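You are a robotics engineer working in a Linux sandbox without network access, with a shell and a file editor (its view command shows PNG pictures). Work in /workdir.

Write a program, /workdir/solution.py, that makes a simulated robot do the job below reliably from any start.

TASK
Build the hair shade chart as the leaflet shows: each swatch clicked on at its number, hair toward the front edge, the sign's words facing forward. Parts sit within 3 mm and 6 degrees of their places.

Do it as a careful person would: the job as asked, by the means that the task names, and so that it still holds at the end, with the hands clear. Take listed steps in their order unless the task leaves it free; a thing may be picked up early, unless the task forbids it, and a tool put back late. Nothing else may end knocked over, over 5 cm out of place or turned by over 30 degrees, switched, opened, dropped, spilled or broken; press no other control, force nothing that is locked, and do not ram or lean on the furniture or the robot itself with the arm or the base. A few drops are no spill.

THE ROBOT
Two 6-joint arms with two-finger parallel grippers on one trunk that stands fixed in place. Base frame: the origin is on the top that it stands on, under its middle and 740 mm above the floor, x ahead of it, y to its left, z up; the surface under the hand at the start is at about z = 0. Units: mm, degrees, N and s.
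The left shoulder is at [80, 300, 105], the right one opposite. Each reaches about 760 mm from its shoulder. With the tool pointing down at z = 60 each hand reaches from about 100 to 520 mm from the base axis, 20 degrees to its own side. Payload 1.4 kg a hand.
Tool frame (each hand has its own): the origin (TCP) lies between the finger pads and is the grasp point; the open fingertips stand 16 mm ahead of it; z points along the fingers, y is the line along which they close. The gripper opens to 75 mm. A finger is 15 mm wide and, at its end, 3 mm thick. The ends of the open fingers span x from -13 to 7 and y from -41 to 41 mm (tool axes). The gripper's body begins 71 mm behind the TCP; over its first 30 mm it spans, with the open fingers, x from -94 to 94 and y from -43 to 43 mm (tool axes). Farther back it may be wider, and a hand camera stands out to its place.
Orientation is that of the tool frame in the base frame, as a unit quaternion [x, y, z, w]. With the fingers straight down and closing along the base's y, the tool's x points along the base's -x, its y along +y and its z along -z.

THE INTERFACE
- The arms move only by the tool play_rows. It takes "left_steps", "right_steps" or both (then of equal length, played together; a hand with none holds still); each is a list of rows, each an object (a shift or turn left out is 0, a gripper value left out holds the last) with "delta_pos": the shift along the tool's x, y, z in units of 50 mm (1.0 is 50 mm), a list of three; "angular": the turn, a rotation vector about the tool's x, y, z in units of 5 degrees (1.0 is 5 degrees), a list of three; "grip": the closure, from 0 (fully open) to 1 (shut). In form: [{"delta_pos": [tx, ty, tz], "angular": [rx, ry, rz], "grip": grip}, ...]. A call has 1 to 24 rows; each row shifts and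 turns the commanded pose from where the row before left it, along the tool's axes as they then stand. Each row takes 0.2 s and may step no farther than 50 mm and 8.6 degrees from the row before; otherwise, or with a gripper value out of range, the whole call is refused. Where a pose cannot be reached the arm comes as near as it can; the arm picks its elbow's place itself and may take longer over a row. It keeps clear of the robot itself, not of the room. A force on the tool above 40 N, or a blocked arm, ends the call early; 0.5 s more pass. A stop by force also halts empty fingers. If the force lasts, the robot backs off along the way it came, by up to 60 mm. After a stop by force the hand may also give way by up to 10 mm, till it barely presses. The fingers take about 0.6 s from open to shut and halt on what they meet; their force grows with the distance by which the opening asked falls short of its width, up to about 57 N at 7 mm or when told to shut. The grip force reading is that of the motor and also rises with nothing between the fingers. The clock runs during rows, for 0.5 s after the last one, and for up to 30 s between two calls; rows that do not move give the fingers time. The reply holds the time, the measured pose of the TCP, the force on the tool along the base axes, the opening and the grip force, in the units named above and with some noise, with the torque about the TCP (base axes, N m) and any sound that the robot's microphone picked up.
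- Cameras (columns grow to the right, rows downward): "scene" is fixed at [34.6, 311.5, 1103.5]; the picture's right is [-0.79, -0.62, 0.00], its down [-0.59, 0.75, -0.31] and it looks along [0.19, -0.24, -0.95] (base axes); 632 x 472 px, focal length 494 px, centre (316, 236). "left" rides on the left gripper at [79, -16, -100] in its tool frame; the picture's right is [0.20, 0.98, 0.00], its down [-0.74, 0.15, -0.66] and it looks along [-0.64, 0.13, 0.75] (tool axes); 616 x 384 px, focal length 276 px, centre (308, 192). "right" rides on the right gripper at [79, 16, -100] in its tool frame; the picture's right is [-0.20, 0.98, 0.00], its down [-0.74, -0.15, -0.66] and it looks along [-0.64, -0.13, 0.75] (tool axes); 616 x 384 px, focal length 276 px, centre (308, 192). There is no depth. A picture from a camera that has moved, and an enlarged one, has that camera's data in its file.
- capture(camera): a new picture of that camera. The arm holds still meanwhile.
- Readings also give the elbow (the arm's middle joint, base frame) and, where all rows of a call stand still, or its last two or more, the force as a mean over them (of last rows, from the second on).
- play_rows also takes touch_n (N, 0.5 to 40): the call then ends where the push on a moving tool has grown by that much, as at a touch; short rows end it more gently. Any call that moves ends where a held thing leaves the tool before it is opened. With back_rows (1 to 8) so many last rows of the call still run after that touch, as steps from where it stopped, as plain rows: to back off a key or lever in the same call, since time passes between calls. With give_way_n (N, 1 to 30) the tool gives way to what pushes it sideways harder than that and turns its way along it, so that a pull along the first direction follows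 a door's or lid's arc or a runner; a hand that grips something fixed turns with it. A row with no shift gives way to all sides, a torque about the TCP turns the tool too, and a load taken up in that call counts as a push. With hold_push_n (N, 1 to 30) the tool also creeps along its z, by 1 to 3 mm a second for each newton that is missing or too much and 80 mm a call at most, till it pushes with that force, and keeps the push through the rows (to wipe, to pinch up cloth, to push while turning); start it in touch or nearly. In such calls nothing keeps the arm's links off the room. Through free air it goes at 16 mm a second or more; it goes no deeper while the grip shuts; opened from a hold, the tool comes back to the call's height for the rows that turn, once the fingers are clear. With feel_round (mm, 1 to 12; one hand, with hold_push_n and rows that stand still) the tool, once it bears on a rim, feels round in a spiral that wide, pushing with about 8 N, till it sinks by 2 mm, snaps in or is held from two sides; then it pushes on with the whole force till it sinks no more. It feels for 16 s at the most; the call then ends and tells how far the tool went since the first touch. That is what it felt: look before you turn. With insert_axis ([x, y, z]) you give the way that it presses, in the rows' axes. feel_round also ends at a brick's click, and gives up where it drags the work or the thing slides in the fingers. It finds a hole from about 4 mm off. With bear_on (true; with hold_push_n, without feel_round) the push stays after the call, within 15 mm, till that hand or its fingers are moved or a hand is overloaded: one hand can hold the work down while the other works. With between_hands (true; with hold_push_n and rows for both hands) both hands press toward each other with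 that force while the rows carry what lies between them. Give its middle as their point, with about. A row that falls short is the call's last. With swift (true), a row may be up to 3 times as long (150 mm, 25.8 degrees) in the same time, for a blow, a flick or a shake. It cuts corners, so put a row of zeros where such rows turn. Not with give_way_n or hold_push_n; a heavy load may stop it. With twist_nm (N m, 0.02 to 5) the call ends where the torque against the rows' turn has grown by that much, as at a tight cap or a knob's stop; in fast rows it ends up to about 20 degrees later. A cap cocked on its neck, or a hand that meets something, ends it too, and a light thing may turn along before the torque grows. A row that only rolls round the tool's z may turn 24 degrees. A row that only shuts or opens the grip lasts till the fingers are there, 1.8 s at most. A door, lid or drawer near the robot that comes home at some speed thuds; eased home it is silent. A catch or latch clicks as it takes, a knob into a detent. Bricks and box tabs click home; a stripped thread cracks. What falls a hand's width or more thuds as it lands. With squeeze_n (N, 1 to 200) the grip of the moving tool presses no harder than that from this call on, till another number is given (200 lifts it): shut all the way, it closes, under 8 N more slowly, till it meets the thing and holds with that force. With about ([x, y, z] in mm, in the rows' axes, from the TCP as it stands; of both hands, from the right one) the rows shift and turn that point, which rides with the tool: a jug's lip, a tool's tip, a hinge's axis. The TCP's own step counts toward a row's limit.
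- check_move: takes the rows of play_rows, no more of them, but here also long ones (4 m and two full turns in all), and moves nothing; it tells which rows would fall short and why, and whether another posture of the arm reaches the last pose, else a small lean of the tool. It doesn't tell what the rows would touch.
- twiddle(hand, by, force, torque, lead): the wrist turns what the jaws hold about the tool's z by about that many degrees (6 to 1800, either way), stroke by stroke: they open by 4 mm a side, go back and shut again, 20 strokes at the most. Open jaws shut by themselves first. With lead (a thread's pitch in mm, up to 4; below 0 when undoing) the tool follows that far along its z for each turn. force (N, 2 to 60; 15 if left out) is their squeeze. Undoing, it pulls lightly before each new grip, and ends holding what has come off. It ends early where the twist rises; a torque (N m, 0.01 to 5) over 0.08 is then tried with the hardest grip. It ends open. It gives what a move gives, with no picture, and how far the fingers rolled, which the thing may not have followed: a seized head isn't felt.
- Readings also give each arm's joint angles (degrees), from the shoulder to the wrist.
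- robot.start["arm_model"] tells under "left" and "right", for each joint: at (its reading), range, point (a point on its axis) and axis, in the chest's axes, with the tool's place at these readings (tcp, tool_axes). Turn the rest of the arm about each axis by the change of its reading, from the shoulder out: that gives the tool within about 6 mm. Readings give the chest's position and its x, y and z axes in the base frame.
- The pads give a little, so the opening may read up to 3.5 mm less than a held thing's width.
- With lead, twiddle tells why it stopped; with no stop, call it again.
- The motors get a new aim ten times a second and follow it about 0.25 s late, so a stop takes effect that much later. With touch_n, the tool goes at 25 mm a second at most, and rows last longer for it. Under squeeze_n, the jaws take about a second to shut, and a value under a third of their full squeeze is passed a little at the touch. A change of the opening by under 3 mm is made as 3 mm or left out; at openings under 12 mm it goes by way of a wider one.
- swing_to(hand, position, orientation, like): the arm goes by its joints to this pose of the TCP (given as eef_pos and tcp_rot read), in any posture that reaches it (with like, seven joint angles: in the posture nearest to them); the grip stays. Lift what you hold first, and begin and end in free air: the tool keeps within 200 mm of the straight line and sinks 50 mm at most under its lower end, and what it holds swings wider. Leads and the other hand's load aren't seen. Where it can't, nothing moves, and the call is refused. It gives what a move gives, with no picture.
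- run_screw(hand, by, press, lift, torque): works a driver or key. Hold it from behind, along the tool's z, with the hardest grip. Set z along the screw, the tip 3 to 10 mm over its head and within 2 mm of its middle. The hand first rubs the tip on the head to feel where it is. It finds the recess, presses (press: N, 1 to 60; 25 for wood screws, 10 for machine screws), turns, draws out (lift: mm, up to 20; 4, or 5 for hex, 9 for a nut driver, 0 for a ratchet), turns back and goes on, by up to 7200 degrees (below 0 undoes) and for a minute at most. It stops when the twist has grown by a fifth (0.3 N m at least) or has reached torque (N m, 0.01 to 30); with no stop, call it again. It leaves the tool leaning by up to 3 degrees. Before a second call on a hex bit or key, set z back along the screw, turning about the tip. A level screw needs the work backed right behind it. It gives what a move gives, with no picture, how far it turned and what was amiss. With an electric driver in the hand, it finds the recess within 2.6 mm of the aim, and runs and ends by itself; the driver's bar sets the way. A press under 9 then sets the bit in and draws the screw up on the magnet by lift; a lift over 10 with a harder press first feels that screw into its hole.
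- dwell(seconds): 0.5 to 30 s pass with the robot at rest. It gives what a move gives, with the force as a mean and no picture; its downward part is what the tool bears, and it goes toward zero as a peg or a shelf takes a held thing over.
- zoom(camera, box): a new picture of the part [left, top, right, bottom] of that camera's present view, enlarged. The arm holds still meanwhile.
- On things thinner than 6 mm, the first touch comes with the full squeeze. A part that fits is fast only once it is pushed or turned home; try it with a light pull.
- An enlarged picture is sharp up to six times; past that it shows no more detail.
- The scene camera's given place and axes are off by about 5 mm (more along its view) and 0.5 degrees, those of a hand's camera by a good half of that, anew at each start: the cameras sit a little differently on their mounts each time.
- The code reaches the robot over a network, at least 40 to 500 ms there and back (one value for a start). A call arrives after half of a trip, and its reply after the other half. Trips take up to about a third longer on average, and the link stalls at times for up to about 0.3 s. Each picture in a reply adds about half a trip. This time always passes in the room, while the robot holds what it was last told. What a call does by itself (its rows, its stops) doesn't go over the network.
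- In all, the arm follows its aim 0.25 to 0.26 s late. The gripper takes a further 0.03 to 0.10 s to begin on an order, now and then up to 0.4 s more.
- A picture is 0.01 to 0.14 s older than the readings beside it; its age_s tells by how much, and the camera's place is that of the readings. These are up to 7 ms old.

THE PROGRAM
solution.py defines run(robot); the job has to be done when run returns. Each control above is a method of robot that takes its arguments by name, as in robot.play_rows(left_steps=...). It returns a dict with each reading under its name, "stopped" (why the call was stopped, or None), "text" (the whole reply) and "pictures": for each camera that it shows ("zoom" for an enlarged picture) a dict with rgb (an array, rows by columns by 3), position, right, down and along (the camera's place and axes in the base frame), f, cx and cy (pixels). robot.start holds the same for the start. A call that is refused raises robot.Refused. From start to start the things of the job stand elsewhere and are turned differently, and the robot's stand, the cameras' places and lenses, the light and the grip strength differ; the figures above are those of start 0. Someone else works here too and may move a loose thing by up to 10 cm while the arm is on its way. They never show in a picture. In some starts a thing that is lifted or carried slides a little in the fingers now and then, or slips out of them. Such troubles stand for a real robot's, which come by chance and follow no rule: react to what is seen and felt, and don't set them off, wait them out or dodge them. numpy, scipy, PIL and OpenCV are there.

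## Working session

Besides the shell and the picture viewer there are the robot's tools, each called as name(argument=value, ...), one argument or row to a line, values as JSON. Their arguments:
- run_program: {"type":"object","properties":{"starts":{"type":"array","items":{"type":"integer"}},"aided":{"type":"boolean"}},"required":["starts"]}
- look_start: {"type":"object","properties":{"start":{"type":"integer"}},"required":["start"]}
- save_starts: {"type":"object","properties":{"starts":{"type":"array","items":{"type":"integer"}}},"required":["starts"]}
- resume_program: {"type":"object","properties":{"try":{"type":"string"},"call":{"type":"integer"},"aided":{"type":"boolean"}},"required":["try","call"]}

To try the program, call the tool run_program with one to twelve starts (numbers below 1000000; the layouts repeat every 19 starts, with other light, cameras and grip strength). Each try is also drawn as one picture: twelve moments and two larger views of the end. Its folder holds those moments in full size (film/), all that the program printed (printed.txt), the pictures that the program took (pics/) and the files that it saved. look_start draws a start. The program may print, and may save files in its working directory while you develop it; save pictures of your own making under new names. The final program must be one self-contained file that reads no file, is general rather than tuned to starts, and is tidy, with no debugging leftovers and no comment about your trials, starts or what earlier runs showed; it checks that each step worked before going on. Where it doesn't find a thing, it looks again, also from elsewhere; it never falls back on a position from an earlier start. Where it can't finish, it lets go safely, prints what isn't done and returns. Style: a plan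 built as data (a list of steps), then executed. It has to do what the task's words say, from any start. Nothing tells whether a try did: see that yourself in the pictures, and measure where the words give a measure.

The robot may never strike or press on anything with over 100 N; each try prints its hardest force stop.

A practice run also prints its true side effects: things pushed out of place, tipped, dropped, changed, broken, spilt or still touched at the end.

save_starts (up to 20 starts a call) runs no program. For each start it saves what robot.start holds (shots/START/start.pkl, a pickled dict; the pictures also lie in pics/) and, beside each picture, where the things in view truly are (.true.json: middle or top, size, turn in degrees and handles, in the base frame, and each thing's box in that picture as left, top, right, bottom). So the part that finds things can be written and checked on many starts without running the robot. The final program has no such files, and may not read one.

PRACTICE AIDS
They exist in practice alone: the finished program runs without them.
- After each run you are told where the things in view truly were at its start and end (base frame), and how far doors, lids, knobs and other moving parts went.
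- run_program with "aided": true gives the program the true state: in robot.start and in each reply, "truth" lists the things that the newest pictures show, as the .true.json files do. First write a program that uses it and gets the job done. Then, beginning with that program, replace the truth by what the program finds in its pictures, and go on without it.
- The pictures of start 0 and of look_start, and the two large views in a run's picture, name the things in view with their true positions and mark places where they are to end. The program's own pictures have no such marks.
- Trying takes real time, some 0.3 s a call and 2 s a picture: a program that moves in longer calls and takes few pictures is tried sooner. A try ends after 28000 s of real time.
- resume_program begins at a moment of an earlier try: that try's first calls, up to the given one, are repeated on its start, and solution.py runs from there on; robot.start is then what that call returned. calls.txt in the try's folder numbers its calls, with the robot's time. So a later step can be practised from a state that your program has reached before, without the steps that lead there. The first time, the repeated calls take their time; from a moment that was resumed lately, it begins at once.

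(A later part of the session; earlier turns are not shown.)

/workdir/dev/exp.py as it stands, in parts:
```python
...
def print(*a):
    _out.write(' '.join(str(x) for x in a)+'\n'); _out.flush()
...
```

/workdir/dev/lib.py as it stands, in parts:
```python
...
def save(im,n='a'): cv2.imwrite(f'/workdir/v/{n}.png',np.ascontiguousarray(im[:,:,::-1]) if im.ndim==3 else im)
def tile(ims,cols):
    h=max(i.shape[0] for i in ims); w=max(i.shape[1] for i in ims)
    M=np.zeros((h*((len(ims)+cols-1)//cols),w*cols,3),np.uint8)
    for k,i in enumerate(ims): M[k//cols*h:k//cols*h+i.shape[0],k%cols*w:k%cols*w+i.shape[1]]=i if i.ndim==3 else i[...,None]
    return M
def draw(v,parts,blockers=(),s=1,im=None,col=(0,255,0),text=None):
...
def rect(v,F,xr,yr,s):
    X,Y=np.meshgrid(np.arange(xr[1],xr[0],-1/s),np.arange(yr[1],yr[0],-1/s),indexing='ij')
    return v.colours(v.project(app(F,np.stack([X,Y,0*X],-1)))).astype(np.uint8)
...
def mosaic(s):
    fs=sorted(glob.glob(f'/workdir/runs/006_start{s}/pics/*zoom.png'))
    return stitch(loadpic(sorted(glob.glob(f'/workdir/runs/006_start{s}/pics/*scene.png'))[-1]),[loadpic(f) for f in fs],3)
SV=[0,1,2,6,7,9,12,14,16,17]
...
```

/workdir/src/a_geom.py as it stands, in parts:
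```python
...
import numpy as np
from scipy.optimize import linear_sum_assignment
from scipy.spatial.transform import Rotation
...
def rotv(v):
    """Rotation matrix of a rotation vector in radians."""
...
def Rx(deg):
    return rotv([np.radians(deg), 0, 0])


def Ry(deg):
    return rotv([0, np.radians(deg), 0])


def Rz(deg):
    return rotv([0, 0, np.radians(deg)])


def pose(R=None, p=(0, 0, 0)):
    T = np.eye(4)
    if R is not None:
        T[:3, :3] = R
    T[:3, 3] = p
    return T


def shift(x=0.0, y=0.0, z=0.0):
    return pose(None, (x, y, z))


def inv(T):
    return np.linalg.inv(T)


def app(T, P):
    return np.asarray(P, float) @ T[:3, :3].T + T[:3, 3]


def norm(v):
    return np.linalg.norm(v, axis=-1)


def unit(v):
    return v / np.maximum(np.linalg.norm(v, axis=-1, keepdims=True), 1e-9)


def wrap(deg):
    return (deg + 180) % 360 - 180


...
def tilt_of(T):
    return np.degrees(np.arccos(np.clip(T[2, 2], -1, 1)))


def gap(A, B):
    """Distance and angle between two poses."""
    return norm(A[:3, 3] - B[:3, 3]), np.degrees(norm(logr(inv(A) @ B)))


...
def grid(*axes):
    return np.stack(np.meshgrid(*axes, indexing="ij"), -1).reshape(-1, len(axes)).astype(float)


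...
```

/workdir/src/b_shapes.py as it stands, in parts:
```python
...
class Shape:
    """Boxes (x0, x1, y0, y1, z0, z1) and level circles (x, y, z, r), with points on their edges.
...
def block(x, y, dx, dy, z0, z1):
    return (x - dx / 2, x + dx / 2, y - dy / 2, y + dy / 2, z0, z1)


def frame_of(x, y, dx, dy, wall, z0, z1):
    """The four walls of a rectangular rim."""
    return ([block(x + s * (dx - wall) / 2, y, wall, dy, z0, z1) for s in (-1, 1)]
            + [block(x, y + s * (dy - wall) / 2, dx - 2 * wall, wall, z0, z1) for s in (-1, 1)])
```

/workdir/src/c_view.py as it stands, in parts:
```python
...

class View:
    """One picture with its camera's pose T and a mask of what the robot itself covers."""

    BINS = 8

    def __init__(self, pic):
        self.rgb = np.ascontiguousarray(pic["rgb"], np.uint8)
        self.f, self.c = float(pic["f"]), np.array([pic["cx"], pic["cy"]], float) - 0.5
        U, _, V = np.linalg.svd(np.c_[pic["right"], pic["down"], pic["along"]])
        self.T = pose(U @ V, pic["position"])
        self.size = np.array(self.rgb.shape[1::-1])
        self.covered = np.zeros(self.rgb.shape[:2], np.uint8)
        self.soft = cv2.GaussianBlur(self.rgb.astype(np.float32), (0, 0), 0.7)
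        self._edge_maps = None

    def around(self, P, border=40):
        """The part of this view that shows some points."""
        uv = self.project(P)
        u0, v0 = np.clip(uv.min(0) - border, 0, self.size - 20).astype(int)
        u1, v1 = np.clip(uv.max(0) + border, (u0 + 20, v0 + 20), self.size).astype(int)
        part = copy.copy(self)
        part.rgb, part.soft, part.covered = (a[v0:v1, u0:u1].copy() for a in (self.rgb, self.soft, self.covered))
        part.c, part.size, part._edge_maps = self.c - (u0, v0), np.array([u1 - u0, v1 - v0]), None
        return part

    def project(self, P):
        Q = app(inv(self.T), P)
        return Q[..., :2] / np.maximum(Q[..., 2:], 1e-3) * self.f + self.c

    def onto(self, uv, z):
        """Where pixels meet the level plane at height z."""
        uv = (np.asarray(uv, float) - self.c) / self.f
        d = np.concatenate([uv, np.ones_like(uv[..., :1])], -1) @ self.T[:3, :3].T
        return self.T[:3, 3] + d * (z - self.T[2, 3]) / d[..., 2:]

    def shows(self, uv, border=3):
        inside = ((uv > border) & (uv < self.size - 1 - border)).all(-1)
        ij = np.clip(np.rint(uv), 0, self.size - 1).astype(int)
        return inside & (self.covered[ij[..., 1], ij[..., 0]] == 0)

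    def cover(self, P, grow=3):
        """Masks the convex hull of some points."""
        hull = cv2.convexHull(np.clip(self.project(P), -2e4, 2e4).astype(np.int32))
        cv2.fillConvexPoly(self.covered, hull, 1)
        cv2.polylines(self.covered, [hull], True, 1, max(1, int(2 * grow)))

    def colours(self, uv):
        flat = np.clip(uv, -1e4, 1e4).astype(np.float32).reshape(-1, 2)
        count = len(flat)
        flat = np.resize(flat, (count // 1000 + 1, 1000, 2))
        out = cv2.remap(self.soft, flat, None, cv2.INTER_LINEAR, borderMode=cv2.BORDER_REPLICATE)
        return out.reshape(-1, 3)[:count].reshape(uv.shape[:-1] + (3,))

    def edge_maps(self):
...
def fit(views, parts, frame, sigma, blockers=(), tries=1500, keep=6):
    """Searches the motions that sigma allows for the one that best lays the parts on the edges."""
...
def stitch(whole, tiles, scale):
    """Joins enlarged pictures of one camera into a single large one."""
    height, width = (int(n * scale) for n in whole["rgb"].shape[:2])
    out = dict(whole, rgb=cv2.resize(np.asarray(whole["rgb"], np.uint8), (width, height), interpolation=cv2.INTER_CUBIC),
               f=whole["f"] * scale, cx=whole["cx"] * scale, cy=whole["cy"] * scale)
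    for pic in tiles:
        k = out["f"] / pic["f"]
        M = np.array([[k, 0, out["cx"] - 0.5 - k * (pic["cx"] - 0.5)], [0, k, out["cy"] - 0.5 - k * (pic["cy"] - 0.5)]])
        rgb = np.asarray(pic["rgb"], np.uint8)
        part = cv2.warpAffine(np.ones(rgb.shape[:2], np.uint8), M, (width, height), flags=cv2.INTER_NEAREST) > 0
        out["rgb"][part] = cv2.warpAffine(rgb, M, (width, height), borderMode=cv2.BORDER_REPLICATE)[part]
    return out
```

View /workdir/v/a.png

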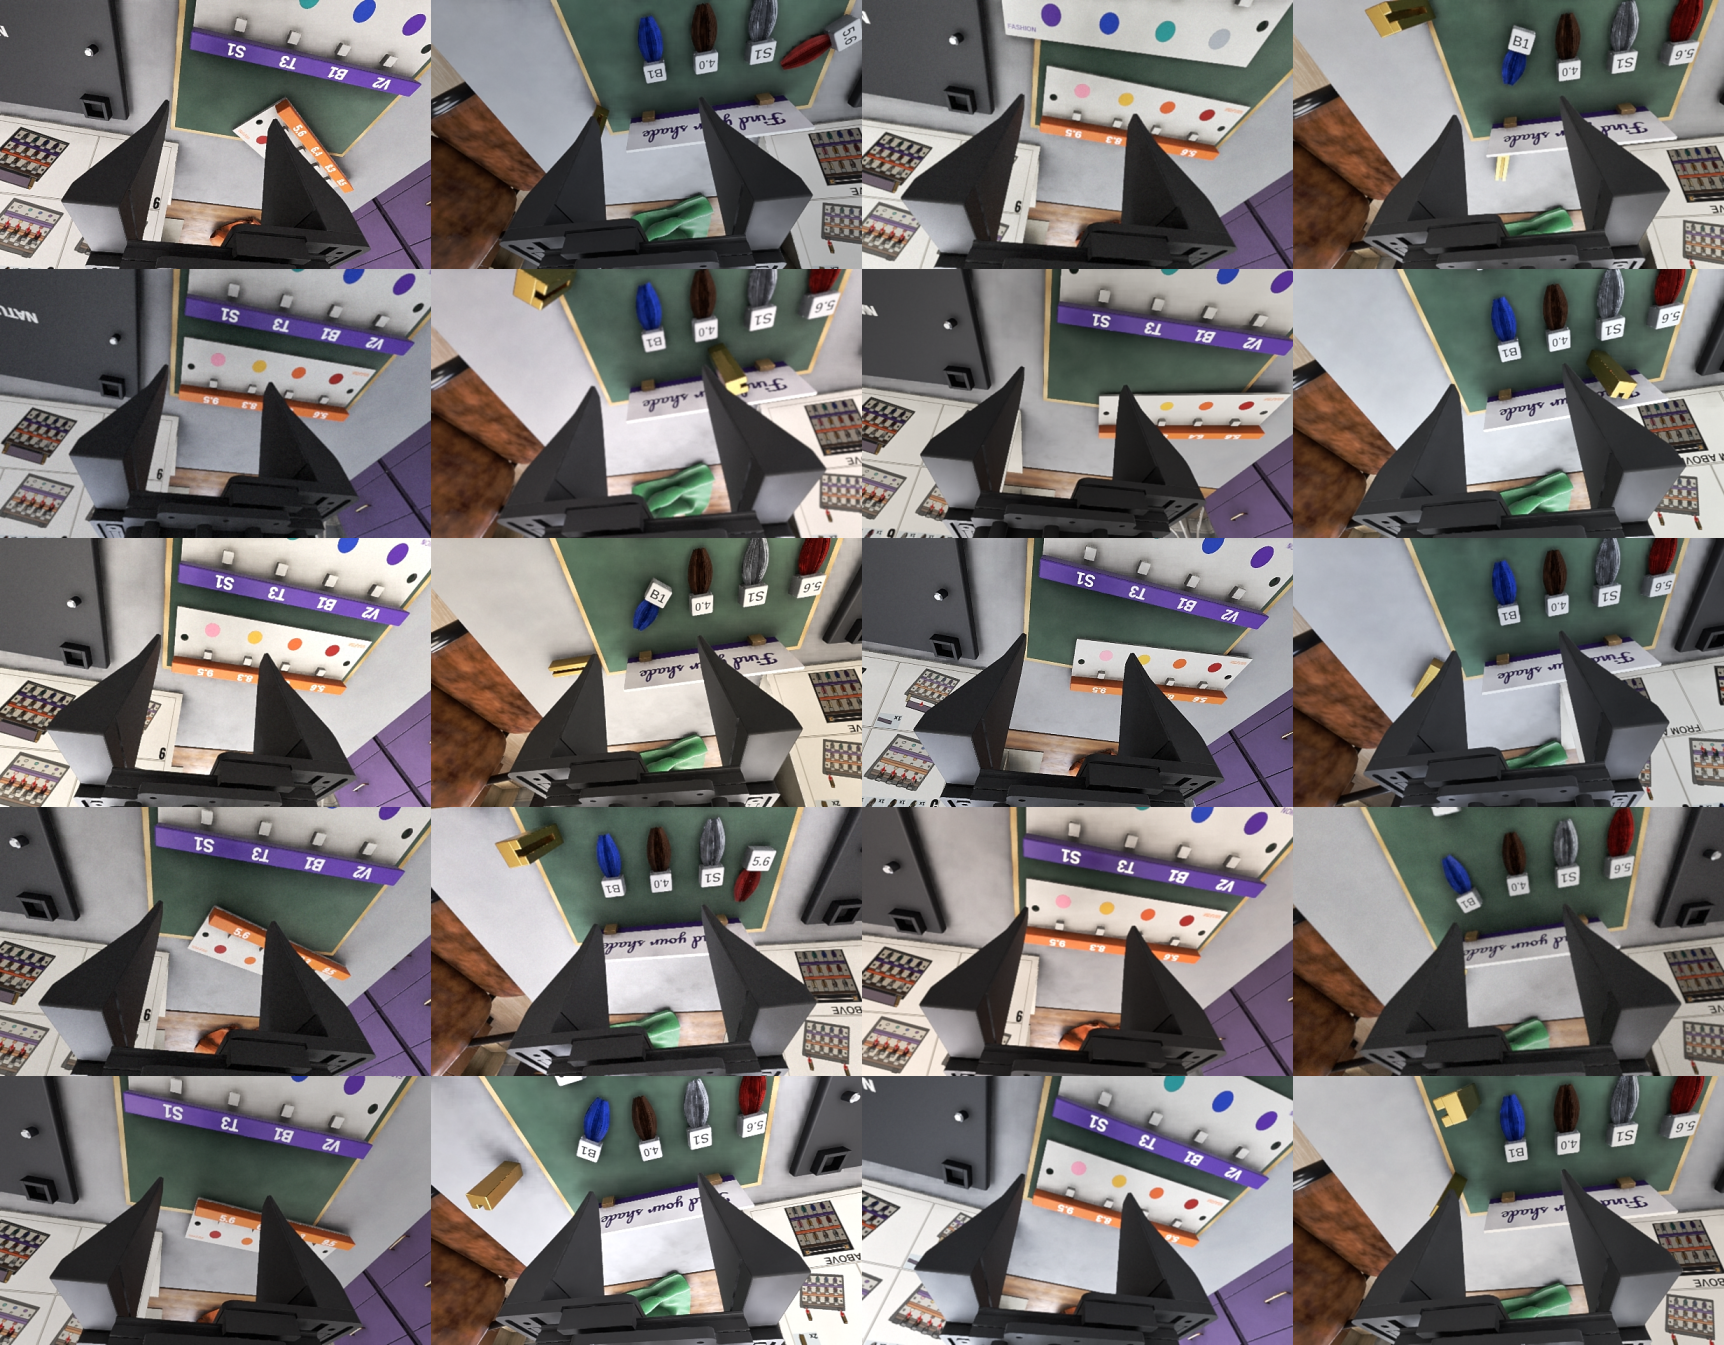

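View /workdir/v/b.png

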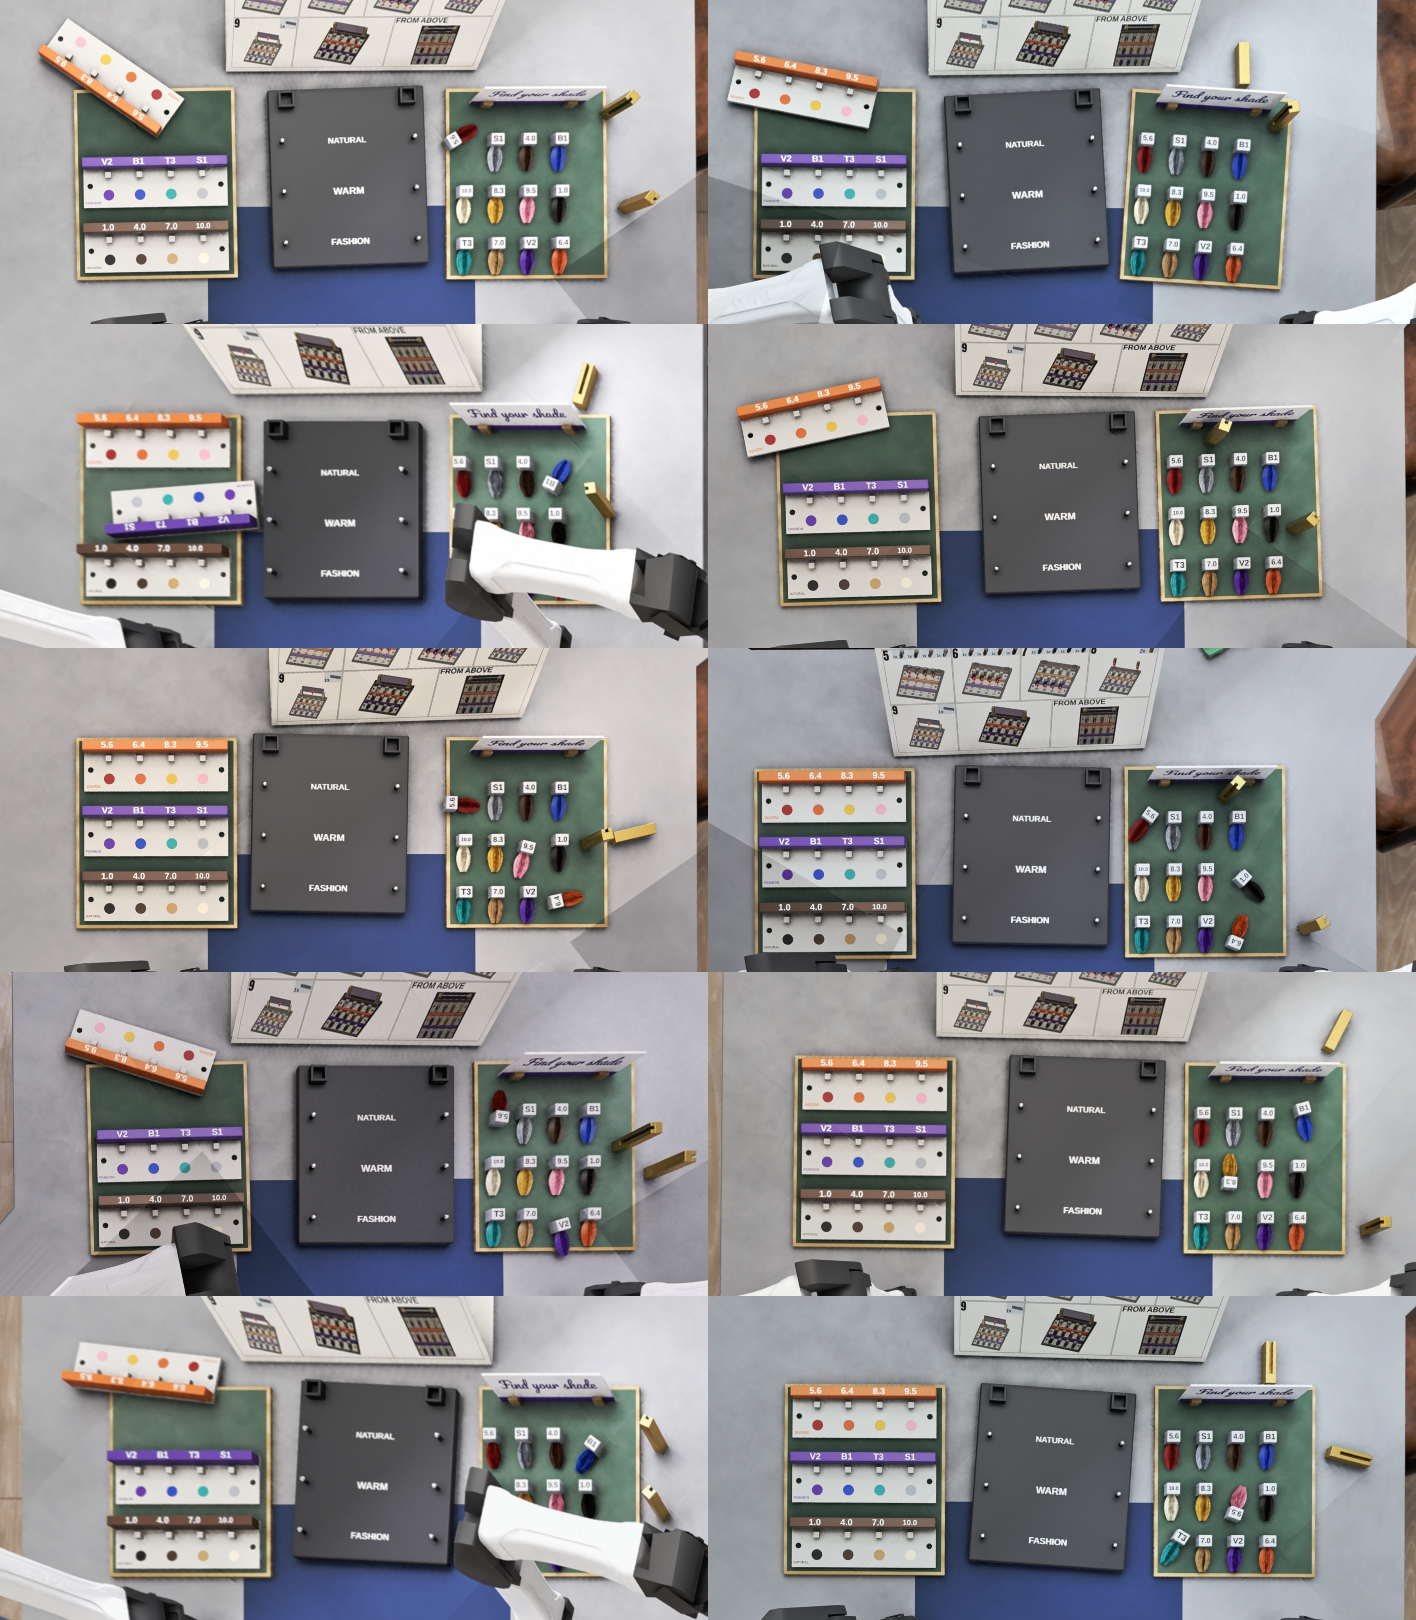

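```bash
cd /workdir; python - <<'E'
p=open('dev/prints.txt').read()
open('src/d_parts.py','w').write('''

# ---------------------------------------------------------------- the things of the job


def ink(text):
    """Unpacks the darkness (0 to 3) of a print, row by row."""
    return np.frombuffer(zlib.decompress(base64.b64decode(text)), np.uint8).astype(float)


'''+p+'''
# The leaflet's chart, back row first: the strip's place, its rail's colour and, from the left, each shade's
# number, dot colour and hair colour. Colours are shares of white.
CHART = {
    "natural": (64, (.60, .47, .43), [
        ("1.0", (.24, .23, .24), (.10, .09, .09)), ("4.0", (.39, .30, .27), (.19, .13, .10)),
        ("7.0", (.88, .73, .51), (.61, .46, .30)), ("10.0", (1.0, .98, .92), (.82, .77, .66))]),
    "warm": (-20, (1.0, .66, .43), [
        ("5.6", (.76, .29, .28), (.37, .08, .07)), ("6.4", (.98, .52, .32), (.70, .30, .16)),
        ("8.3", (1.0, .85, .41), (.70, .49, .19)), ("9.5", (1.0, .78, .85), (.80, .48, .56))]),
    "fashion": (-104, (.58, .43, .80), [
        ("V2", (.48, .31, .79), (.21, .10, .38)), ("B1", (.30, .40, .91), (.16, .24, .58)),
        ("T3", (.31, .78, .80), (.11, .44, .45)), ("S1", (.82, .84, .88), (.42, .43, .46))]),
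}
COLUMNS = (78, 26, -26, -78)
WHITE, INK, GOLD, GREEN, WOOD = (.95, .95, .95), "ink", (.62, .52, .25), (.34, .45, .37), (.80, .70, .52)
SLATE, PURPLE = (.40, .40, .41), (.22, .14, .38)
UP, FRONT = (0, 0, 1), (-1, 0, 0)
BASE_TOP, PLATE, PEG_X, SOCKET_X, SOCKET_Y, SLOT_FOOT = 16, 4.2, 13, 127.8, 100, 16
PINS = [(row[0] - 4, y) for row in CHART.values() for y in (-109, 109)]


def facing(points, normal):
    return np.c_[points, np.tile(normal, (len(points), 1))]


def coat(box, inset=2.5, step=9):
    """Points with their normals on all faces of a box."""
    box, faces = np.reshape(box, (3, 2)), []
    spans = [np.linspace(lo + inset, hi - inset, max(2, round((hi - lo) / step))) for lo, hi in box]
    for a, side in itertools.product(range(3), range(2)):
        faces.append(facing(grid(*spans[:a], [box[a, side]], *spans[a + 1:]), (2 * side - 1) * np.eye(3)[a]))
    return np.vstack(faces)


class Thing:
    """Something on the table, with its pose T once it has been found.

    paint: (colour, points with normals). stances: the ways it can rest, the proper one first.
    pinches: (point, closing axis, width). seat: its place on the base. depth: how far it sinks into its fit there.
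    """

    stances, pinches, seat, depth, swivel = [np.eye(3)], (), None, 0, 180

    def __init__(self, name):
        self.name, self.T, self.seated = name, None, False

    def marks(self, view, T):
        """How well the fine detail agrees with a pose: above 0 for, below 0 against."""
        return 0.0

    def twins(self):
        """The motions that leave its outer form as it is."""
        return [np.eye(4)]


class Base(Thing):
    swivel = 40
    shape = Shape([block(0, 0, 296, 260, 0, 14), block(0, 0, 292, 256, 14, BASE_TOP)]
                  + [wall for s in (-1, 1) for wall in frame_of(SOCKET_X, s * SOCKET_Y, 26.6, 26.6, 3.9, BASE_TOP, 28)],
                  [(x, y, z, r) for x, y in PINS for z, r in ((29, 2.6), (27.3, 4), (BASE_TOP, 4))],
                  [block(x, y, 6, 6, BASE_TOP, 28.8) for x, y in PINS], bevel=0.2)
    paint = [(SLATE, facing(grid(np.linspace(-141, 141, 8), np.linspace(-123, 123, 8), [BASE_TOP]), UP))]


class Tray(Thing):
    swivel = 40
    shape = Shape([block(0, 0, 318, 266, 0, 6)], bevel=0.3,
                  lines=[(grid([-153.6, 153.6], [-127.6, 127.6], [6])[[0, 1, 3, 2, 0]], UP)])
    paint = [(colour, facing(np.r_[grid([-x, x], np.linspace(-y, y, 7), [6]), grid(np.linspace(-x, x, 9), [-y, y], [6])], UP))
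             for colour, x, y in ((GREEN, 148, 123), (WOOD, 156.3, 130.3))]


class Leaflet(Thing):
    """Its frame lies in the leaning sheet, at the middle of the lower edge."""

    swivel, stances = 20, [Ry(-57)]
    shape = Shape([(0, 297, -210, 210, -2, 0)], bevel=0.1)
    paint = [(WHITE, facing(np.r_[grid([4], np.linspace(-205, 205, 12), [0]), grid(np.linspace(4, 290, 8), [-206, 206], [0])], UP)),
             (INK, facing(grid([45, 125, 205], [-125, -20, 110], [0]), UP))]


class Strip(Thing):
    depth = 13
    shape = Shape([block(0, 0, 80, 240, 0, PLATE), (24.2, 40, -120, 120, PLATE, 20)]
                  + [block(PEG_X, y, 10, 10, PLATE, 11.2) for y in COLUMNS],
                  [(-4, y, PLATE, 4.5) for y in (-109, 109)] + [(-19, y, PLATE + 0.1, 9) for y in COLUMNS], bevel=0.75)
    pinches = [((32.1, y, 14.5), 0, 15.8) for y in (0, -52, 52)]
    middle = np.array([14, 0, 6])

    def __init__(self, row):
        super().__init__(row + " strip")
        x, rail, shades = CHART[row]
        self.seat = shift(x, 0, BASE_TOP)
        self.paint = ([(rail, facing(grid([29, 36], [-113, -52, 0, 52, 113], [20]), UP)),
                       (WHITE, facing(grid([-34, -10], [-97, -52, 0, 52, 97], [PLATE]), UP))]
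                      + [(dot, facing(grid([-23, -15], [y - 4, y + 4], [PLATE]), UP)) for y, (_, dot, _) in zip(COLUMNS, shades)])


class Swatch(Thing):
    depth = 7
    stances = [np.eye(3), Rx(90), Rx(-90), Rx(180), Ry(90)]
    shape = Shape([block(0, 0, 19, 22, 0, 17)], soft=[(-50, -17, -11, 11, 0, 14), (-17, -9, -8, 8, 0, 12)], step=1.5, bevel=0.7)
    pinches = [((-1, 0, 10.5), 1, 22), ((-4, 0, 10.5), 1, 22)]
    middle = np.array([-12, 0, 8])

    def __init__(self, row, column):
        x, _, shades = CHART[row]
        number, _, hair = shades[column]
        super().__init__("swatch " + number)
        self.seat = shift(x + PEG_X, COLUMNS[column], BASE_TOP + PLATE)
        self.number = NUMBER_INK[4 * list(CHART).index(row) + column]
        self.paint = [(hair, coat((-44, -15, -8, 8, 2, 12))), (WHITE, coat(self.shape.boxes[0], 2)),
                      (INK, facing(grid([0], [-3, 0, 3], [17]), UP))]

    def marks(self, view, T):
        return view.reads(T, grid(np.linspace(6, -6, 17), np.linspace(9, -9, 25), [17]), UP, self.number)


class Post(Thing):
    """Its slot opens toward its own -y."""

    depth = 12
    stances = [np.eye(3), Ry(90)]
    shape = Shape([block(0, 0, 18, 18, 0, SLOT_FOOT), (-9, 9, -3, 9, SLOT_FOOT, 70),
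                   (-9, -2.7, -9, -3, SLOT_FOOT, 70), (2.7, 9, -9, -3, SLOT_FOOT, 70)], step=1.8, bevel=0.7)
    paint = [(GOLD, coat(block(0, 0, 18, 18, 0, 70)))]
    pinches = [((0, 0, z), axis, 18) for z in (54, 40, 16) for axis in (0, 1)]
    middle = np.array([0, 0, 35])

    def twins(self):
        return [shift(z=35) @ pose(Rx(flip) @ Rz(turn)) @ shift(z=-35) for flip in (0, 180) for turn in (0, 90, 180, 270)]

    def marks(self, view, T):
        side = view.contrast(T, grid([0], [-9], np.linspace(22, 64, 8)), (0, -1, 0), (5.8, 0, 0))
        foot = view.contrast(T, grid([0], [-9], [4, 7, 10]), (0, -1, 0), (5.8, 0, 0))
        end = view.contrast(T, grid([-1, 1], [-7, -5], [70]), UP, (5.8, 0, 0))
        return 0.5 * side + 0.5 * end - 0.5 * max(foot, 0)


class Sign(Thing):
    depth = 54
    seat = shift(SOCKET_X, 0, BASE_TOP + SLOT_FOOT)
    stances = [np.eye(3), Ry(90), Ry(-90)]
    shape = Shape([block(0, 0, 4, 192, 0, 62)], lines=[([(-2, -95, 9), (-2, 95, 9)], FRONT)], bevel=0.3)
    paint = [(PURPLE, facing(grid([-2], [-90, -50, -25, 0, 25, 50, 90], [5]), FRONT)),
             (INK, facing(grid([-2], np.linspace(-75, 75, 11), [33]), FRONT)),
             (WHITE, np.vstack([facing(grid([2 * s], np.linspace(-90, 90, 7), [18, 57]), (s, 0, 0)) for s in (-1, 1)]))]
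    pinches = [((0, y, 50), 0, 4) for y in (0, -25, 25, -45, 45, -62, 62)]
    middle = np.array([0, 0, 31])

    def marks(self, view, T):
        return view.reads(T, grid([-2], np.linspace(52, 18, 18), np.linspace(88, -88, 89))[:, [0, 2, 1]], FRONT, SIGN_INK)
''')
s=open('src/c_view.py').read()
s=s.replace('''        self._edge_maps = None

    def around''','''        bright = self.soft[::4, ::4].reshape(-1, 3)
        bright = bright[(bright.min(1) > 0.8 * bright.max(1)) & (bright.min(1) > 60) & (bright.max(1) < 250)]
        cast = np.median(bright / bright.mean(1, keepdims=True), 0) if len(bright) else np.ones(3)
        self.white = (cast * np.clip(np.percentile(self.soft[::4, ::4].min(2), 97), 180, 245)).astype(np.float32)
        self._edge_maps, self._likeness = None, {}

    def around''')
s=s.replace('''        part.c, part.size, part._edge_maps = self.c - (u0, v0), np.array([u1 - u0, v1 - v0]), None
''','''        part.c, part.size = self.c - (u0, v0), np.array([u1 - u0, v1 - v0])
        part._edge_maps, part._likeness = None, {}
''')
s=s.replace('''    def colours(self, uv):
        flat = np.clip(uv, -1e4, 1e4).astype(np.float32).reshape(-1, 2)
        count = len(flat)
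        flat = np.resize(flat, (count // 1000 + 1, 1000, 2))
        out = cv2.remap(self.soft, flat, None, cv2.INTER_LINEAR, borderMode=cv2.BORDER_REPLICATE)
        return out.reshape(-1, 3)[:count].reshape(uv.shape[:-1] + (3,))
''','''    def colours(self, uv, image=None):
        image = self.soft if image is None else image
        flat = np.clip(uv, -1e4, 1e4).astype(np.float32).reshape(-1, 2)
        count = len(flat)
        flat = np.resize(flat, (count // 1000 + 1, 1000, 2))
        out = cv2.remap(image, flat, None, cv2.INTER_LINEAR, borderMode=cv2.BORDER_REPLICATE)
        return out.reshape((-1,) + image.shape[2:])[:count].reshape(uv.shape[:-1] + image.shape[2:])

    def likeness(self, colour, scale):
        """How much each pixel looks like a colour, from 0 to 1. The scale is in pixels a millimetre."""
        if colour not in self._likeness:
            if colour == INK:
                grey, width = (self.soft / self.white).min(2), 2 * int(2.5 * scale) + 3
                paper = cv2.morphologyEx(grey, cv2.MORPH_CLOSE, np.ones((width, width), np.uint8))
                like = np.minimum(1, 9 * cv2.GaussianBlur((paper - grey) * (paper > 0.55), (0, 0), 2.5 * scale))
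            else:
                if "tones" not in self._likeness:
                    self._likeness["tones"] = tones(self.soft / self.white)
                light, a, b = tones(np.float32(colour))
                strength, hue = np.hypot(a, b), np.arctan2(b, a)
                spread = (0.9 if colour == GOLD else 0.3 + 0.15 * min(strength, 1), 0.06 + 0.36 * strength, 0.05 + 0.15 * strength)
                M = (Rx(np.degrees(hue)) / spread).astype(np.float32)
                miss = (self._likeness["tones"] - np.float32([light, a, b])) @ M
                like = cv2.GaussianBlur(1 / (1 + np.einsum("ijk,ijk->ij", miss, miss) / 6) ** 3, (0, 0), 1.2 * scale)
            self._likeness[colour] = like
        return self._likeness[colour]

    def faces(self, T, points, normal):
        """How well (0 to 1) some points on a face of a part can be seen."""
        slant = unit(app(inv(T), self.T[:3, 3]) - points.mean(0)) @ normal
        return np.clip(4 * slant - 0.4, 0, 1) * self.shows(self.project(app(T, points))).mean()

    def reads(self, T, points, normal, darkness):
        """How well a face shows a print."""
        uv, weight = self.project(app(T, points)), self.faces(T, points, normal)
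        seen = self.shows(uv)
        if weight < 0.2:
            return 0.0
        grey, darkness = self.colours(uv[seen]).mean(1), darkness[seen]
        return weight * (unit(grey.mean() - grey) @ unit(darkness - darkness.mean()) - 0.3)

    def contrast(self, T, points, normal, aside):
        """How well some points of a face stand out from those on both sides of them."""
        mid, left, right = (np.log(self.colours(self.project(app(T, points + s * np.array(aside)))) + 15) for s in (0, 1, -1))
        step = np.median(np.minimum(norm(mid - left), norm(mid - right)) - 0.5 * norm(left - right))
        return self.faces(T, points, normal) * (np.clip(step / 0.5, 0, 1) - 0.3)
''')
s=s.replace('''class View:
''','''def tones(rgb):
    """Lightness and two colour differences, on a log scale."""
    return np.log(rgb + 0.08) @ np.float32([[1 / 3, 1, 0], [1 / 3, -1, -1], [1 / 3, 0, 1]])


class View:
''')
s=s.replace('''        out["rgb"][part] = cv2.warpAffine(rgb, M, (width, height), borderMode=cv2.BORDER_REPLICATE)[part]
''','''        sharp = cv2.warpAffine(rgb, M, (width, height), borderMode=cv2.BORDER_REPLICATE)[part]
        out["rgb"][part] = np.clip(sharp * out["rgb"][part].mean(0) / sharp.mean(0), 0, 255)
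''')
open('src/c_view.py','w').write(s)
s=open('src/a_geom.py').read().replace('linear_sum_assignment','linprog')
open('src/a_geom.py','w').write(s)
E
cat > src/e_find.py <<'E'


# ---------------------------------------------------------------- finding things

TABLE = np.array([[70, -600], [660, 680]])


def floor_under(xy, parts):
    """Height of whatever lies highest at some places."""
    height = np.zeros(len(xy))
    for shape, T in parts:
        if tilt_of(T) < 12:
            P = app(inv(T), np.c_[xy, np.full(len(xy), T[2, 3])])[:, None, :2]
            over = ((P > shape.boxes[:, :2, 0]) & (P < shape.boxes[:, :2, 1])).all(2)
            height = np.maximum(height, (over * (shape.boxes[:, 2, 1] + T[2, 3])).max(1))
    return height


def rested(thing, T, parts):
    """The pose in which a level thing comes to rest on what lies under it."""
    centre = app(T, thing.middle)
    P = app(T, grid(*np.linspace(thing.shape.lo + 1e-3, thing.shape.hi - 1e-3, 9).T))
    P = P[P[:, 2] < P[:, 2].min() + 0.1]
    inner = centre[:2] + 0.92 * (P[:, :2] - centre[:2])
    plane = linprog([1, 0, 0], -np.c_[np.ones(len(P)), P[:, :2] - centre[:2]], -floor_under(inner, parts),
                    bounds=[(None, None)] + [(-0.3, 0.3)] * 2).x
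    foot = np.r_[centre[:2], P[0, 2]]
    return pose(rotv([plane[2], -plane[1], 0]), np.r_[centre[:2], plane[0]]) @ shift(*-foot) @ T


def paint_scores(view, thing, R, p):
    """How well the colours of a picture agree with each of many poses."""
    scale = view.f / norm(p.mean(0) - view.T[:3, 3])
    toward = (unit(view.T[:3, 3] - p)[:, None] @ R)[:, 0]
    total = 0
    for colour, points in thing.paint:
        uv = view.project(points[:, :3] @ R.transpose(0, 2, 1) + p[:, None])
        like = np.where(view.shows(uv, 0), view.colours(uv, view.likeness(colour, scale)), 0.25)
        weight = np.maximum(toward @ points[:, 3:].T, 0) * (1.2 + R[:, 2] @ points[:, 3:].T)
        total += np.sqrt(((like * weight).sum(1) + 0.004) / (weight.sum(1) + 0.01))
    return (total / len(thing.paint)) ** 2


def guesses(view, thing, area, stances, floor, keep):
    """Level poses within an area at which the picture has a thing's colours, the best first."""
    rng, count = np.random.default_rng(0), 8000
    spots = rng.uniform(area[0], area[1], (200000, 2))
    scale = view.f / norm(np.r_[spots.mean(0), 0] - view.T[:3, 3])
    colour, points = thing.paint[0]
    uv = view.project(np.c_[spots, np.full(len(spots), 15)])
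    chance = view.colours(uv, view.likeness(colour, scale)).astype(float) ** 3 * view.shows(uv) + 1e-12
    uv = uv[rng.choice(len(uv), count, p=chance / chance.sum())]
    stances = np.array(stances)
    lifts = -(thing.shape.corners @ stances.transpose(0, 2, 1))[:, :, 2].min(1)
    centre = (thing.shape.lo + thing.shape.hi) / 2
    reach = norm(thing.shape.hi - centre)

    def poses(X):
        stance = X[:, 3].astype(int)
        R = Rotation.from_rotvec(np.outer(X[:, 2], UP), degrees=True).as_matrix() @ stances[stance]
        return R, np.c_[X[:, :2] - (R @ centre)[:, :2], lifts[stance] + floor_under(X[:, :2], floor)]

    def best_apart(X, scores, limit):
        X = X[np.argsort(-scores)]
        X, kept = X[((X[:, :2] > area[0]) & (X[:, :2] < area[1])).all(1)], []
        while len(X) and len(kept) < limit:
            kept.append(X[0])
            X = X[(norm(X[:, :2] - X[0, :2]) > 0.25 * reach) | (np.abs(wrap(X[:, 2] - X[0, 2])) > 25) | (X[:, 3] != X[0, 3])]
        return np.array(kept).reshape(-1, 4)

    X = np.c_[view.onto(uv, 15)[:, :2], rng.uniform(-1, 1, count) * thing.swivel, rng.integers(len(stances), size=count)]
    R, p = poses(X)
    point = (R @ points[rng.integers(len(points), size=count), :3, None])[:, :, 0] + p
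    X[:, :2] += (view.onto(uv, point[:, 2:]) - point)[:, :2]
    X = best_apart(X, paint_scores(view, thing, *poses(X)), 10 * keep)
    if not len(X):
        return []
    for spread in (1, 0.6, 0.35, 0.2, 0.1):
        brood = X[:, None] + spread * rng.normal(size=(len(X), 30, 4)) * (2 + 0.08 * reach, 2 + 0.08 * reach, 12, 0)
        brood[:, 0] = X
        scores = paint_scores(view, thing, *poses(brood.reshape(-1, 4))).reshape(len(X), -1)
        X = brood[np.arange(len(X)), scores.argmax(1)]
    return [pose(R, p) for R, p in zip(*poses(best_apart(X, scores.max(1), keep)))]


class Sighting:
    """A thing's pose as fitted to some views, with the evidence of colours, edges and fine detail."""

    def __init__(self, views, thing, T, sigma, blockers=(), axes=None, tries=300):
        views = [view.around(app(T, thing.shape.corners), 3 * max(sigma[:3]) * view.f / norm(T[:3, 3] - view.T[:3, 3]) + 15)
                 for view in views]
        frame = pose(None, app(T, thing.shape.boxes[0].mean(1))) if axes is None else axes
        self.fit = fit(views, [(thing.shape, T)], frame, sigma, blockers, tries, 3)
        twins = [self.fit.move @ T @ twin for twin in thing.twins()]
        marks = [np.mean([thing.marks(view, twin) for view in views]) - 0.02 * (k > 0) for k, twin in enumerate(twins)]
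        self.T, self.marks, self.edges = twins[int(np.argmax(marks))], max(marks), self.fit.score
        self.paint = max(paint_scores(view, thing, self.T[None, :3, :3], self.T[None, :3, 3])[0] for view in views)
        self.score = self.paint + self.edges + 0.5 * self.marks


def sightings(view, thing, area, stances, floor=(), blockers=(), keep=4):
    """Where a thing may be within an area, the likeliest first."""
    found = []
    for T in guesses(view, thing, area, stances, floor, keep):
        loose = 1.5 + 0.012 * norm(thing.shape.hi - thing.shape.lo)
        T = rested(thing, T, floor) if thing.pinches else T
        found.append(Sighting([view], thing, T, (loose, loose, 0.5, 0.5, 0.5, 18 / loose), blockers))
    return sorted(found, key=lambda s: -s.score)
E
cd dev; cat > f1.py <<'E'
from lib import *
ims=[]
for s in [int(a) for a in sys.argv[1:]] or SV:
    t0=time.time()
    v=View(mosaic(s)); v=v.around(grid(*TABLE.T,[0,100]))
    B=Base('base'); r=sightings(v,B,TABLE,B.stances); B.T=r[0].T; out=[('base',r)]
    f=fit([v],[(B.shape,B.T)],B.T,[5,5,9,.3,.3,.5]); v.T=inv(f.move)@v.T; print(s,f.twist,f.score,v.white)
    parts=[(B.shape,B.T)]
    for a in([[150,150],[550,600]],[[150,-500],[550,-50]]):
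        t=Tray('tray'); r=sightings(v,t,np.array(a),t.stances); parts.append((t.shape,r[0].T)); out.append(('tray',r))
    floor=list(parts)
    t=Leaflet('leaf'); r=sightings(v,t,np.array([[480,-200],[750,300]]),t.stances); parts.append((t.shape,r[0].T)); out.append(('leaf',r))
    for t in [Strip(r) for r in CHART]+[Swatch(r,c) for r in CHART for c in range(4)]+[Sign('sign'),Post('post')]:
        r=sightings(v,t,TABLE,t.stances if t.name=='post' else t.stances[:1],floor,keep=12 if t.name=='post' else 4); parts.append((t.shape,r[0].T)); out.append((t.name,r))
        if t.name=='post':
            v.cover(app(r[0].T,t.shape.corners)); r=sightings(v,t,TABLE,t.stances,floor,keep=12); parts.append((t.shape,r[0].T)); out.append((t.name,r)); v.covered[:]=0
    print(' | '.join('%s %.2f %.2f %.2f>%.2f'%(n.replace('swatch ','')[:5],r[0].paint,r[0].edges,r[0].marks,r[0].score-max([x.score for x in r if gap(x.T,r[0].T)[0]>15]+[0])) for n,r in out),time.time()-t0)
    im=draw(v,parts); w=copy.copy(v); w.soft=im.astype(np.float32); ims.append(rect(w,shift(0,0,12),(100,640),(-540,640),.75))
save(tile(ims,2))
E
python f1.py
```

```text
0 [ 0.65 -0.72 -2.95 -0.38 -0.22  0.  ] 0.5906125966988207 [232.49 230.74 230.96]
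base 0.89 0.57 0.00>0.45 | tray 0.63 0.61 0.00>0.43 | tray 0.61 0.73 0.00>0.48 | leaf 0.49 0.34 0.00>0.00 | natur 0.85 0.73 0.00>0.97 | warm  0.90 0.82 0.00>1.19 | fashi 0.91 0.77 0.00>1.12 | 1.0 0.64 0.86 0.66>1.15 | 4.0 0.66 0.83 0.65>0.91 | 7.0 0.80 0.90 0.66>1.29 | 10.0 0.76 0.33 0.26>0.35 | 5.6 0.81 0.83 0.53>1.03 | 6.4 0.76 0.89 0.67>0.97 | 8.3 0.76 0.89 0.66>0.25 | 9.5 0.75 0.91 0.65>1.26 | V2 0.75 0.88 0.64>1.13 | B1 0.73 0.89 0.66>1.05 | T3 0.79 0.88 0.66>1.20 | S1 0.75 0.20 -0.26>0.01 | sign 0.82 0.70 0.48>0.53 | post 0.66 0.74 0.70>0.52 | post 0.60 0.90 0.35>1.67 20.25884747505188
1 [ 3.03 -1.06 -6.99 -0.3  -0.57 -0.04] 0.6654700227392775 [219.64 227.34 233.47]
base 0.90 0.59 0.00>0.52 | tray 0.31 0.44 0.00>0.06 | tray 0.66 0.66 0.00>0.36 | leaf 0.47 0.50 0.00>0.01 | natur 0.43 0.51 0.00>0.37 | warm  0.89 0.53 0.00>0.89 | fashi 0.92 0.71 0.00>1.12 | 1.0 0.66 0.84 0.64>0.56 | 4.0 0.71 0.78 0.65>0.96 | 7.0 0.81 0.91 0.66>1.15 | 10.0 0.74 0.44 0.22>1.29 | 5.6 0.78 0.86 0.65>0.52 | 6.4 0.79 0.88 0.65>1.51 | 8.3 0.76 0.82 0.64>0.20 | 9.5 0.77 0.83 0.64>0.47 | V2 0.75 0.88 0.66>1.18 | B1 0.78 0.88 0.65>0.48 | T3 0.80 0.92 0.66>1.32 | S1 0.72 0.25 -0.22>0.01 | sign 0.79 0.66 0.60>0.55 | post 0.53 0.74 0.68>0.34 | post 0.48 0.78 0.00>0.40 21.299442291259766
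2 [-0.42 -0.53  0.71 -0.03  0.02 -0.  ] 0.5924762552894067 [232.22 230.4  230.4 ]
base 0.77 0.59 0.00>0.32 | tray 0.36 0.60 0.00>0.16 | tray 0.32 0.50 0.00>0.21 | leaf 0.57 0.31 0.00>0.01 | natur 0.40 0.19 0.00>0.02 | warm  0.81 0.74 0.00>1.07 | fashi 0.84 0.77 0.00>0.99 | 1.0 0.54 0.36 -0.34>0.11 | 4.0 0.68 0.74 0.47>0.94 | 7.0 0.39 0.44 -0.20>0.05 | 10.0 0.79 0.34 0.09>1.18 | 5.6 0.71 0.44 0.05>0.57 | 6.4 0.62 0.25 -0.27>0.06 | 8.3 0.59 0.18 -0.01>0.13 | 9.5 0.63 0.75 0.46>0.82 | V2 0.61 0.28 0.02>0.04 | B1 0.72 0.85 0.61>0.99 | T3 0.51 0.42 -0.30>0.01 | S1 0.72 0.36 -0.39>0.01 | sign 0.89 0.54 0.65>0.61 | post 0.54 0.33 -0.02>0.05 | post 0.44 0.78 0.33>0.21 19.309011697769165
6 [-0.91  0.78  3.9   0.01  0.63 -0.08] 0.6290848871342734 [210.04 208.65 208.09]
base 0.90 0.59 0.00>0.62 | tray 0.49 0.62 0.00>0.34 | tray 0.64 0.73 0.00>0.40 | leaf 0.52 0.67 0.00>0.16 | natur 0.79 0.74 0.00>0.98 | warm  0.88 0.80 0.00>1.16 | fashi 0.92 0.79 0.00>1.14 | 1.0 0.66 0.91 0.66>1.01 | 4.0 0.69 0.84 0.66>1.16 | 7.0 0.81 0.85 0.67>1.59 | 10.0 0.71 0.46 0.31>1.33 | 5.6 0.79 0.91 0.66>1.58 | 6.4 0.78 0.88 0.66>1.64 | 8.3 0.78 0.93 0.67>0.37 | 9.5 0.77 0.87 0.66>1.24 | V2 0.76 0.89 0.66>1.37 | B1 0.77 0.88 0.67>1.03 | T3 0.81 0.85 0.66>1.22 | S1 0.77 0.41 -0.31>0.12 | sign 0.71 0.73 0.39>0.58 | post 0.61 0.79 0.35>0.28 | post 0.49 0.76 0.35>0.48 23.411545038223267
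7 [ 0.79 -0.48 -3.15 -0.17 -0.37  0.05] 0.6334417656237128 [225.28 219.3  217.02]
base 0.90 0.60 0.00>0.60 | tray 0.48 0.67 0.00>0.46 | tray 0.65 0.73 0.00>0.41 | leaf 0.67 0.17 0.00>0.06 | natur 0.82 0.73 0.00>0.92 | warm  0.89 0.80 0.00>1.17 | fashi 0.90 0.78 0.00>1.10 | 1.0 0.65 0.89 0.66>1.00 | 4.0 0.69 0.79 0.66>0.97 | 7.0 0.82 0.91 0.67>1.10 | 10.0 0.73 0.40 0.31>0.38 | 5.6 0.80 0.84 0.56>1.14 | 6.4 0.79 0.95 0.48>1.39 | 8.3 0.79 0.88 0.66>0.25 | 9.5 0.78 0.88 0.65>0.57 | V2 0.75 0.86 0.65>0.22 | B1 0.75 0.88 0.67>0.45 | T3 0.81 0.89 0.67>1.18 | S1 0.61 0.43 -0.16>0.05 | sign 0.80 0.71 0.43>0.55 | post 0.77 0.60 -0.02>0.02 | post 0.59 0.74 0.35>0.26 22.62228560447693
9 [ 0.63 -0.11 -2.56 -0.17 -0.41 -0.02] 0.688556447651253 [216.88 219.71 228.07]
base 0.88 0.64 0.00>0.65 | tray 0.49 0.53 0.00>0.06 | tray 0.70 0.77 0.00>0.47 | leaf 0.57 0.16 0.00>0.13 | natur 0.71 0.74 0.00>0.85 | warm  0.92 0.77 0.00>1.16 | fashi 0.92 0.76 0.00>1.15 | 1.0 0.76 0.86 0.64>1.06 | 4.0 0.78 0.88 0.65>0.41 | 7.0 0.84 0.85 0.66>1.28 | 10.0 0.67 0.46 -0.27>0.02 | 5.6 0.87 0.93 0.62>1.68 | 6.4 0.77 0.90 0.44>1.28 | 8.3 0.82 0.88 0.66>0.32 | 9.5 0.82 0.90 0.65>0.59 | V2 0.81 0.86 0.67>1.48 | B1 0.82 0.90 0.66>1.25 | T3 0.86 0.86 0.66>0.57 | S1 0.76 0.39 -0.43>0.45 | sign 0.55 0.12 0.00>0.02 | post 0.67 0.83 0.34>0.75 | post 0.48 0.80 0.70>0.66 22.904369592666626
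12 [ 0.06 -0.04 -0.09 -0.01  0.   -0.  ] 0.5974802857587636 [214.58 210.31 215.7 ]
base 0.81 0.60 0.00>0.55 | tray 0.51 0.45 0.00>0.23 | tray 0.50 0.58 0.00>0.22 | leaf 0.52 0.50 0.00>0.17 | natur 0.55 0.65 0.00>0.59 | warm  0.95 0.86 0.00>1.26 | fashi 0.91 0.77 0.00>1.18 | 1.0 0.49 0.44 -0.35>0.02 | 4.0 0.61 0.84 0.64>0.91 | 7.0 0.75 0.88 0.64>1.06 | 10.0 0.75 0.46 -0.18>0.02 | 5.6 0.71 0.89 0.46>1.04 | 6.4 0.72 0.93 0.65>0.93 | 8.3 0.71 0.88 0.65>0.24 | 9.5 0.70 0.82 0.64>1.05 | V2 0.70 0.94 0.58>1.12 | B1 0.66 0.84 0.63>1.05 | T3 0.73 0.91 0.65>1.19 | S1 0.74 0.26 -0.30>0.00 | sign 0.84 0.64 0.51>0.58 | post 0.63 0.86 0.35>0.45 | post 0.57 0.85 0.68>0.60 21.90570640563965
14 [ 2.63 -1.91 -8.88 -0.45 -0.62  0.06] 0.6282539026275806 [212.89 210.88 209.6 ]
base 0.87 0.53 0.00>0.44 | tray 0.32 0.35 0.00>0.04 | tray 0.65 0.72 0.00>0.51 | leaf 0.51 0.50 0.00>0.01 | natur 0.85 0.62 0.00>0.85 | warm  0.93 0.76 0.00>1.14 | fashi 0.93 0.74 0.00>1.12 | 1.0 0.65 0.88 0.66>0.95 | 4.0 0.70 0.87 0.66>0.20 | 7.0 0.80 0.88 0.67>1.22 | 10.0 0.74 0.38 0.07>0.18 | 5.6 0.78 0.87 0.65>1.65 | 6.4 0.80 0.89 0.66>1.55 | 8.3 0.80 0.92 0.47>0.24 | 9.5 0.77 0.88 0.66>1.27 | V2 0.77 0.87 0.66>1.42 | B1 0.74 0.89 0.66>1.32 | T3 0.80 0.86 0.67>1.10 | S1 0.73 0.36 -0.38>0.09 | sign 0.79 0.74 0.49>0.62 | post 0.65 0.80 0.68>0.39 | post 0.56 0.84 0.00>0.71 22.343257427215576
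16 [-0.81 -0.98  1.35 -0.05  0.06  0.01] 0.6102123061827438 [220.89 219.1  220.29]
base 0.82 0.61 0.00>0.53 | tray 0.56 0.71 0.00>0.38 | tray 0.30 0.33 0.00>0.02 | leaf 0.57 0.58 0.00>0.31 | natur 0.72 0.68 0.00>0.89 | warm  0.79 0.77 0.00>1.04 | fashi 0.84 0.72 0.00>1.01 | 1.0 0.61 0.73 0.49>1.03 | 4.0 0.72 0.69 0.47>0.91 | 7.0 0.49 0.55 0.05>0.10 | 10.0 0.72 0.35 -0.18>0.07 | 5.6 0.75 0.75 0.41>0.32 | 6.4 0.62 0.21 -0.23>0.01 | 8.3 0.44 0.55 -0.18>0.23 | 9.5 0.64 0.78 0.49>0.70 | V2 0.52 0.30 -0.20>0.02 | B1 0.56 0.27 0.03>0.14 | T3 0.55 0.47 -0.43>0.16 | S1 0.75 0.35 -0.36>0.04 | sign 0.74 0.48 -0.02>0.01 | post 0.45 0.77 0.35>0.36 | post 0.42 0.83 0.35>0.37 18.769558906555176
17 [ 0.41 -0.29 -1.76 -0.15 -0.13  0.01] 0.653623663984986 [203.72 210.23 214.45]
base 0.91 0.62 0.00>0.65 | tray 0.48 0.64 0.00>0.39 | tray 0.66 0.75 0.00>0.44 | leaf 0.67 0.40 0.00>0.05 | natur 0.83 0.73 0.00>0.92 | warm  0.94 0.79 0.00>1.20 | fashi 0.94 0.76 0.00>1.15 | 1.0 0.67 0.91 0.67>1.00 | 4.0 0.69 0.89 0.66>1.09 | 7.0 0.81 0.85 0.68>1.22 | 10.0 0.80 0.94 0.66>1.00 | 5.6 0.78 0.92 0.67>1.52 | 6.4 0.79 0.89 0.66>1.46 | 8.3 0.79 0.90 0.67>0.35 | 9.5 0.80 0.92 0.45>1.08 | V2 0.76 0.89 0.66>1.54 | B1 0.75 0.87 0.67>1.04 | T3 0.80 0.92 0.65>1.27 | S1 0.77 0.37 -0.45>0.08 | sign 0.82 0.72 0.50>0.64 | post 0.74 0.80 0.33>0.46 | post 0.48 0.75 0.33>0.45 21.590456247329712
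```

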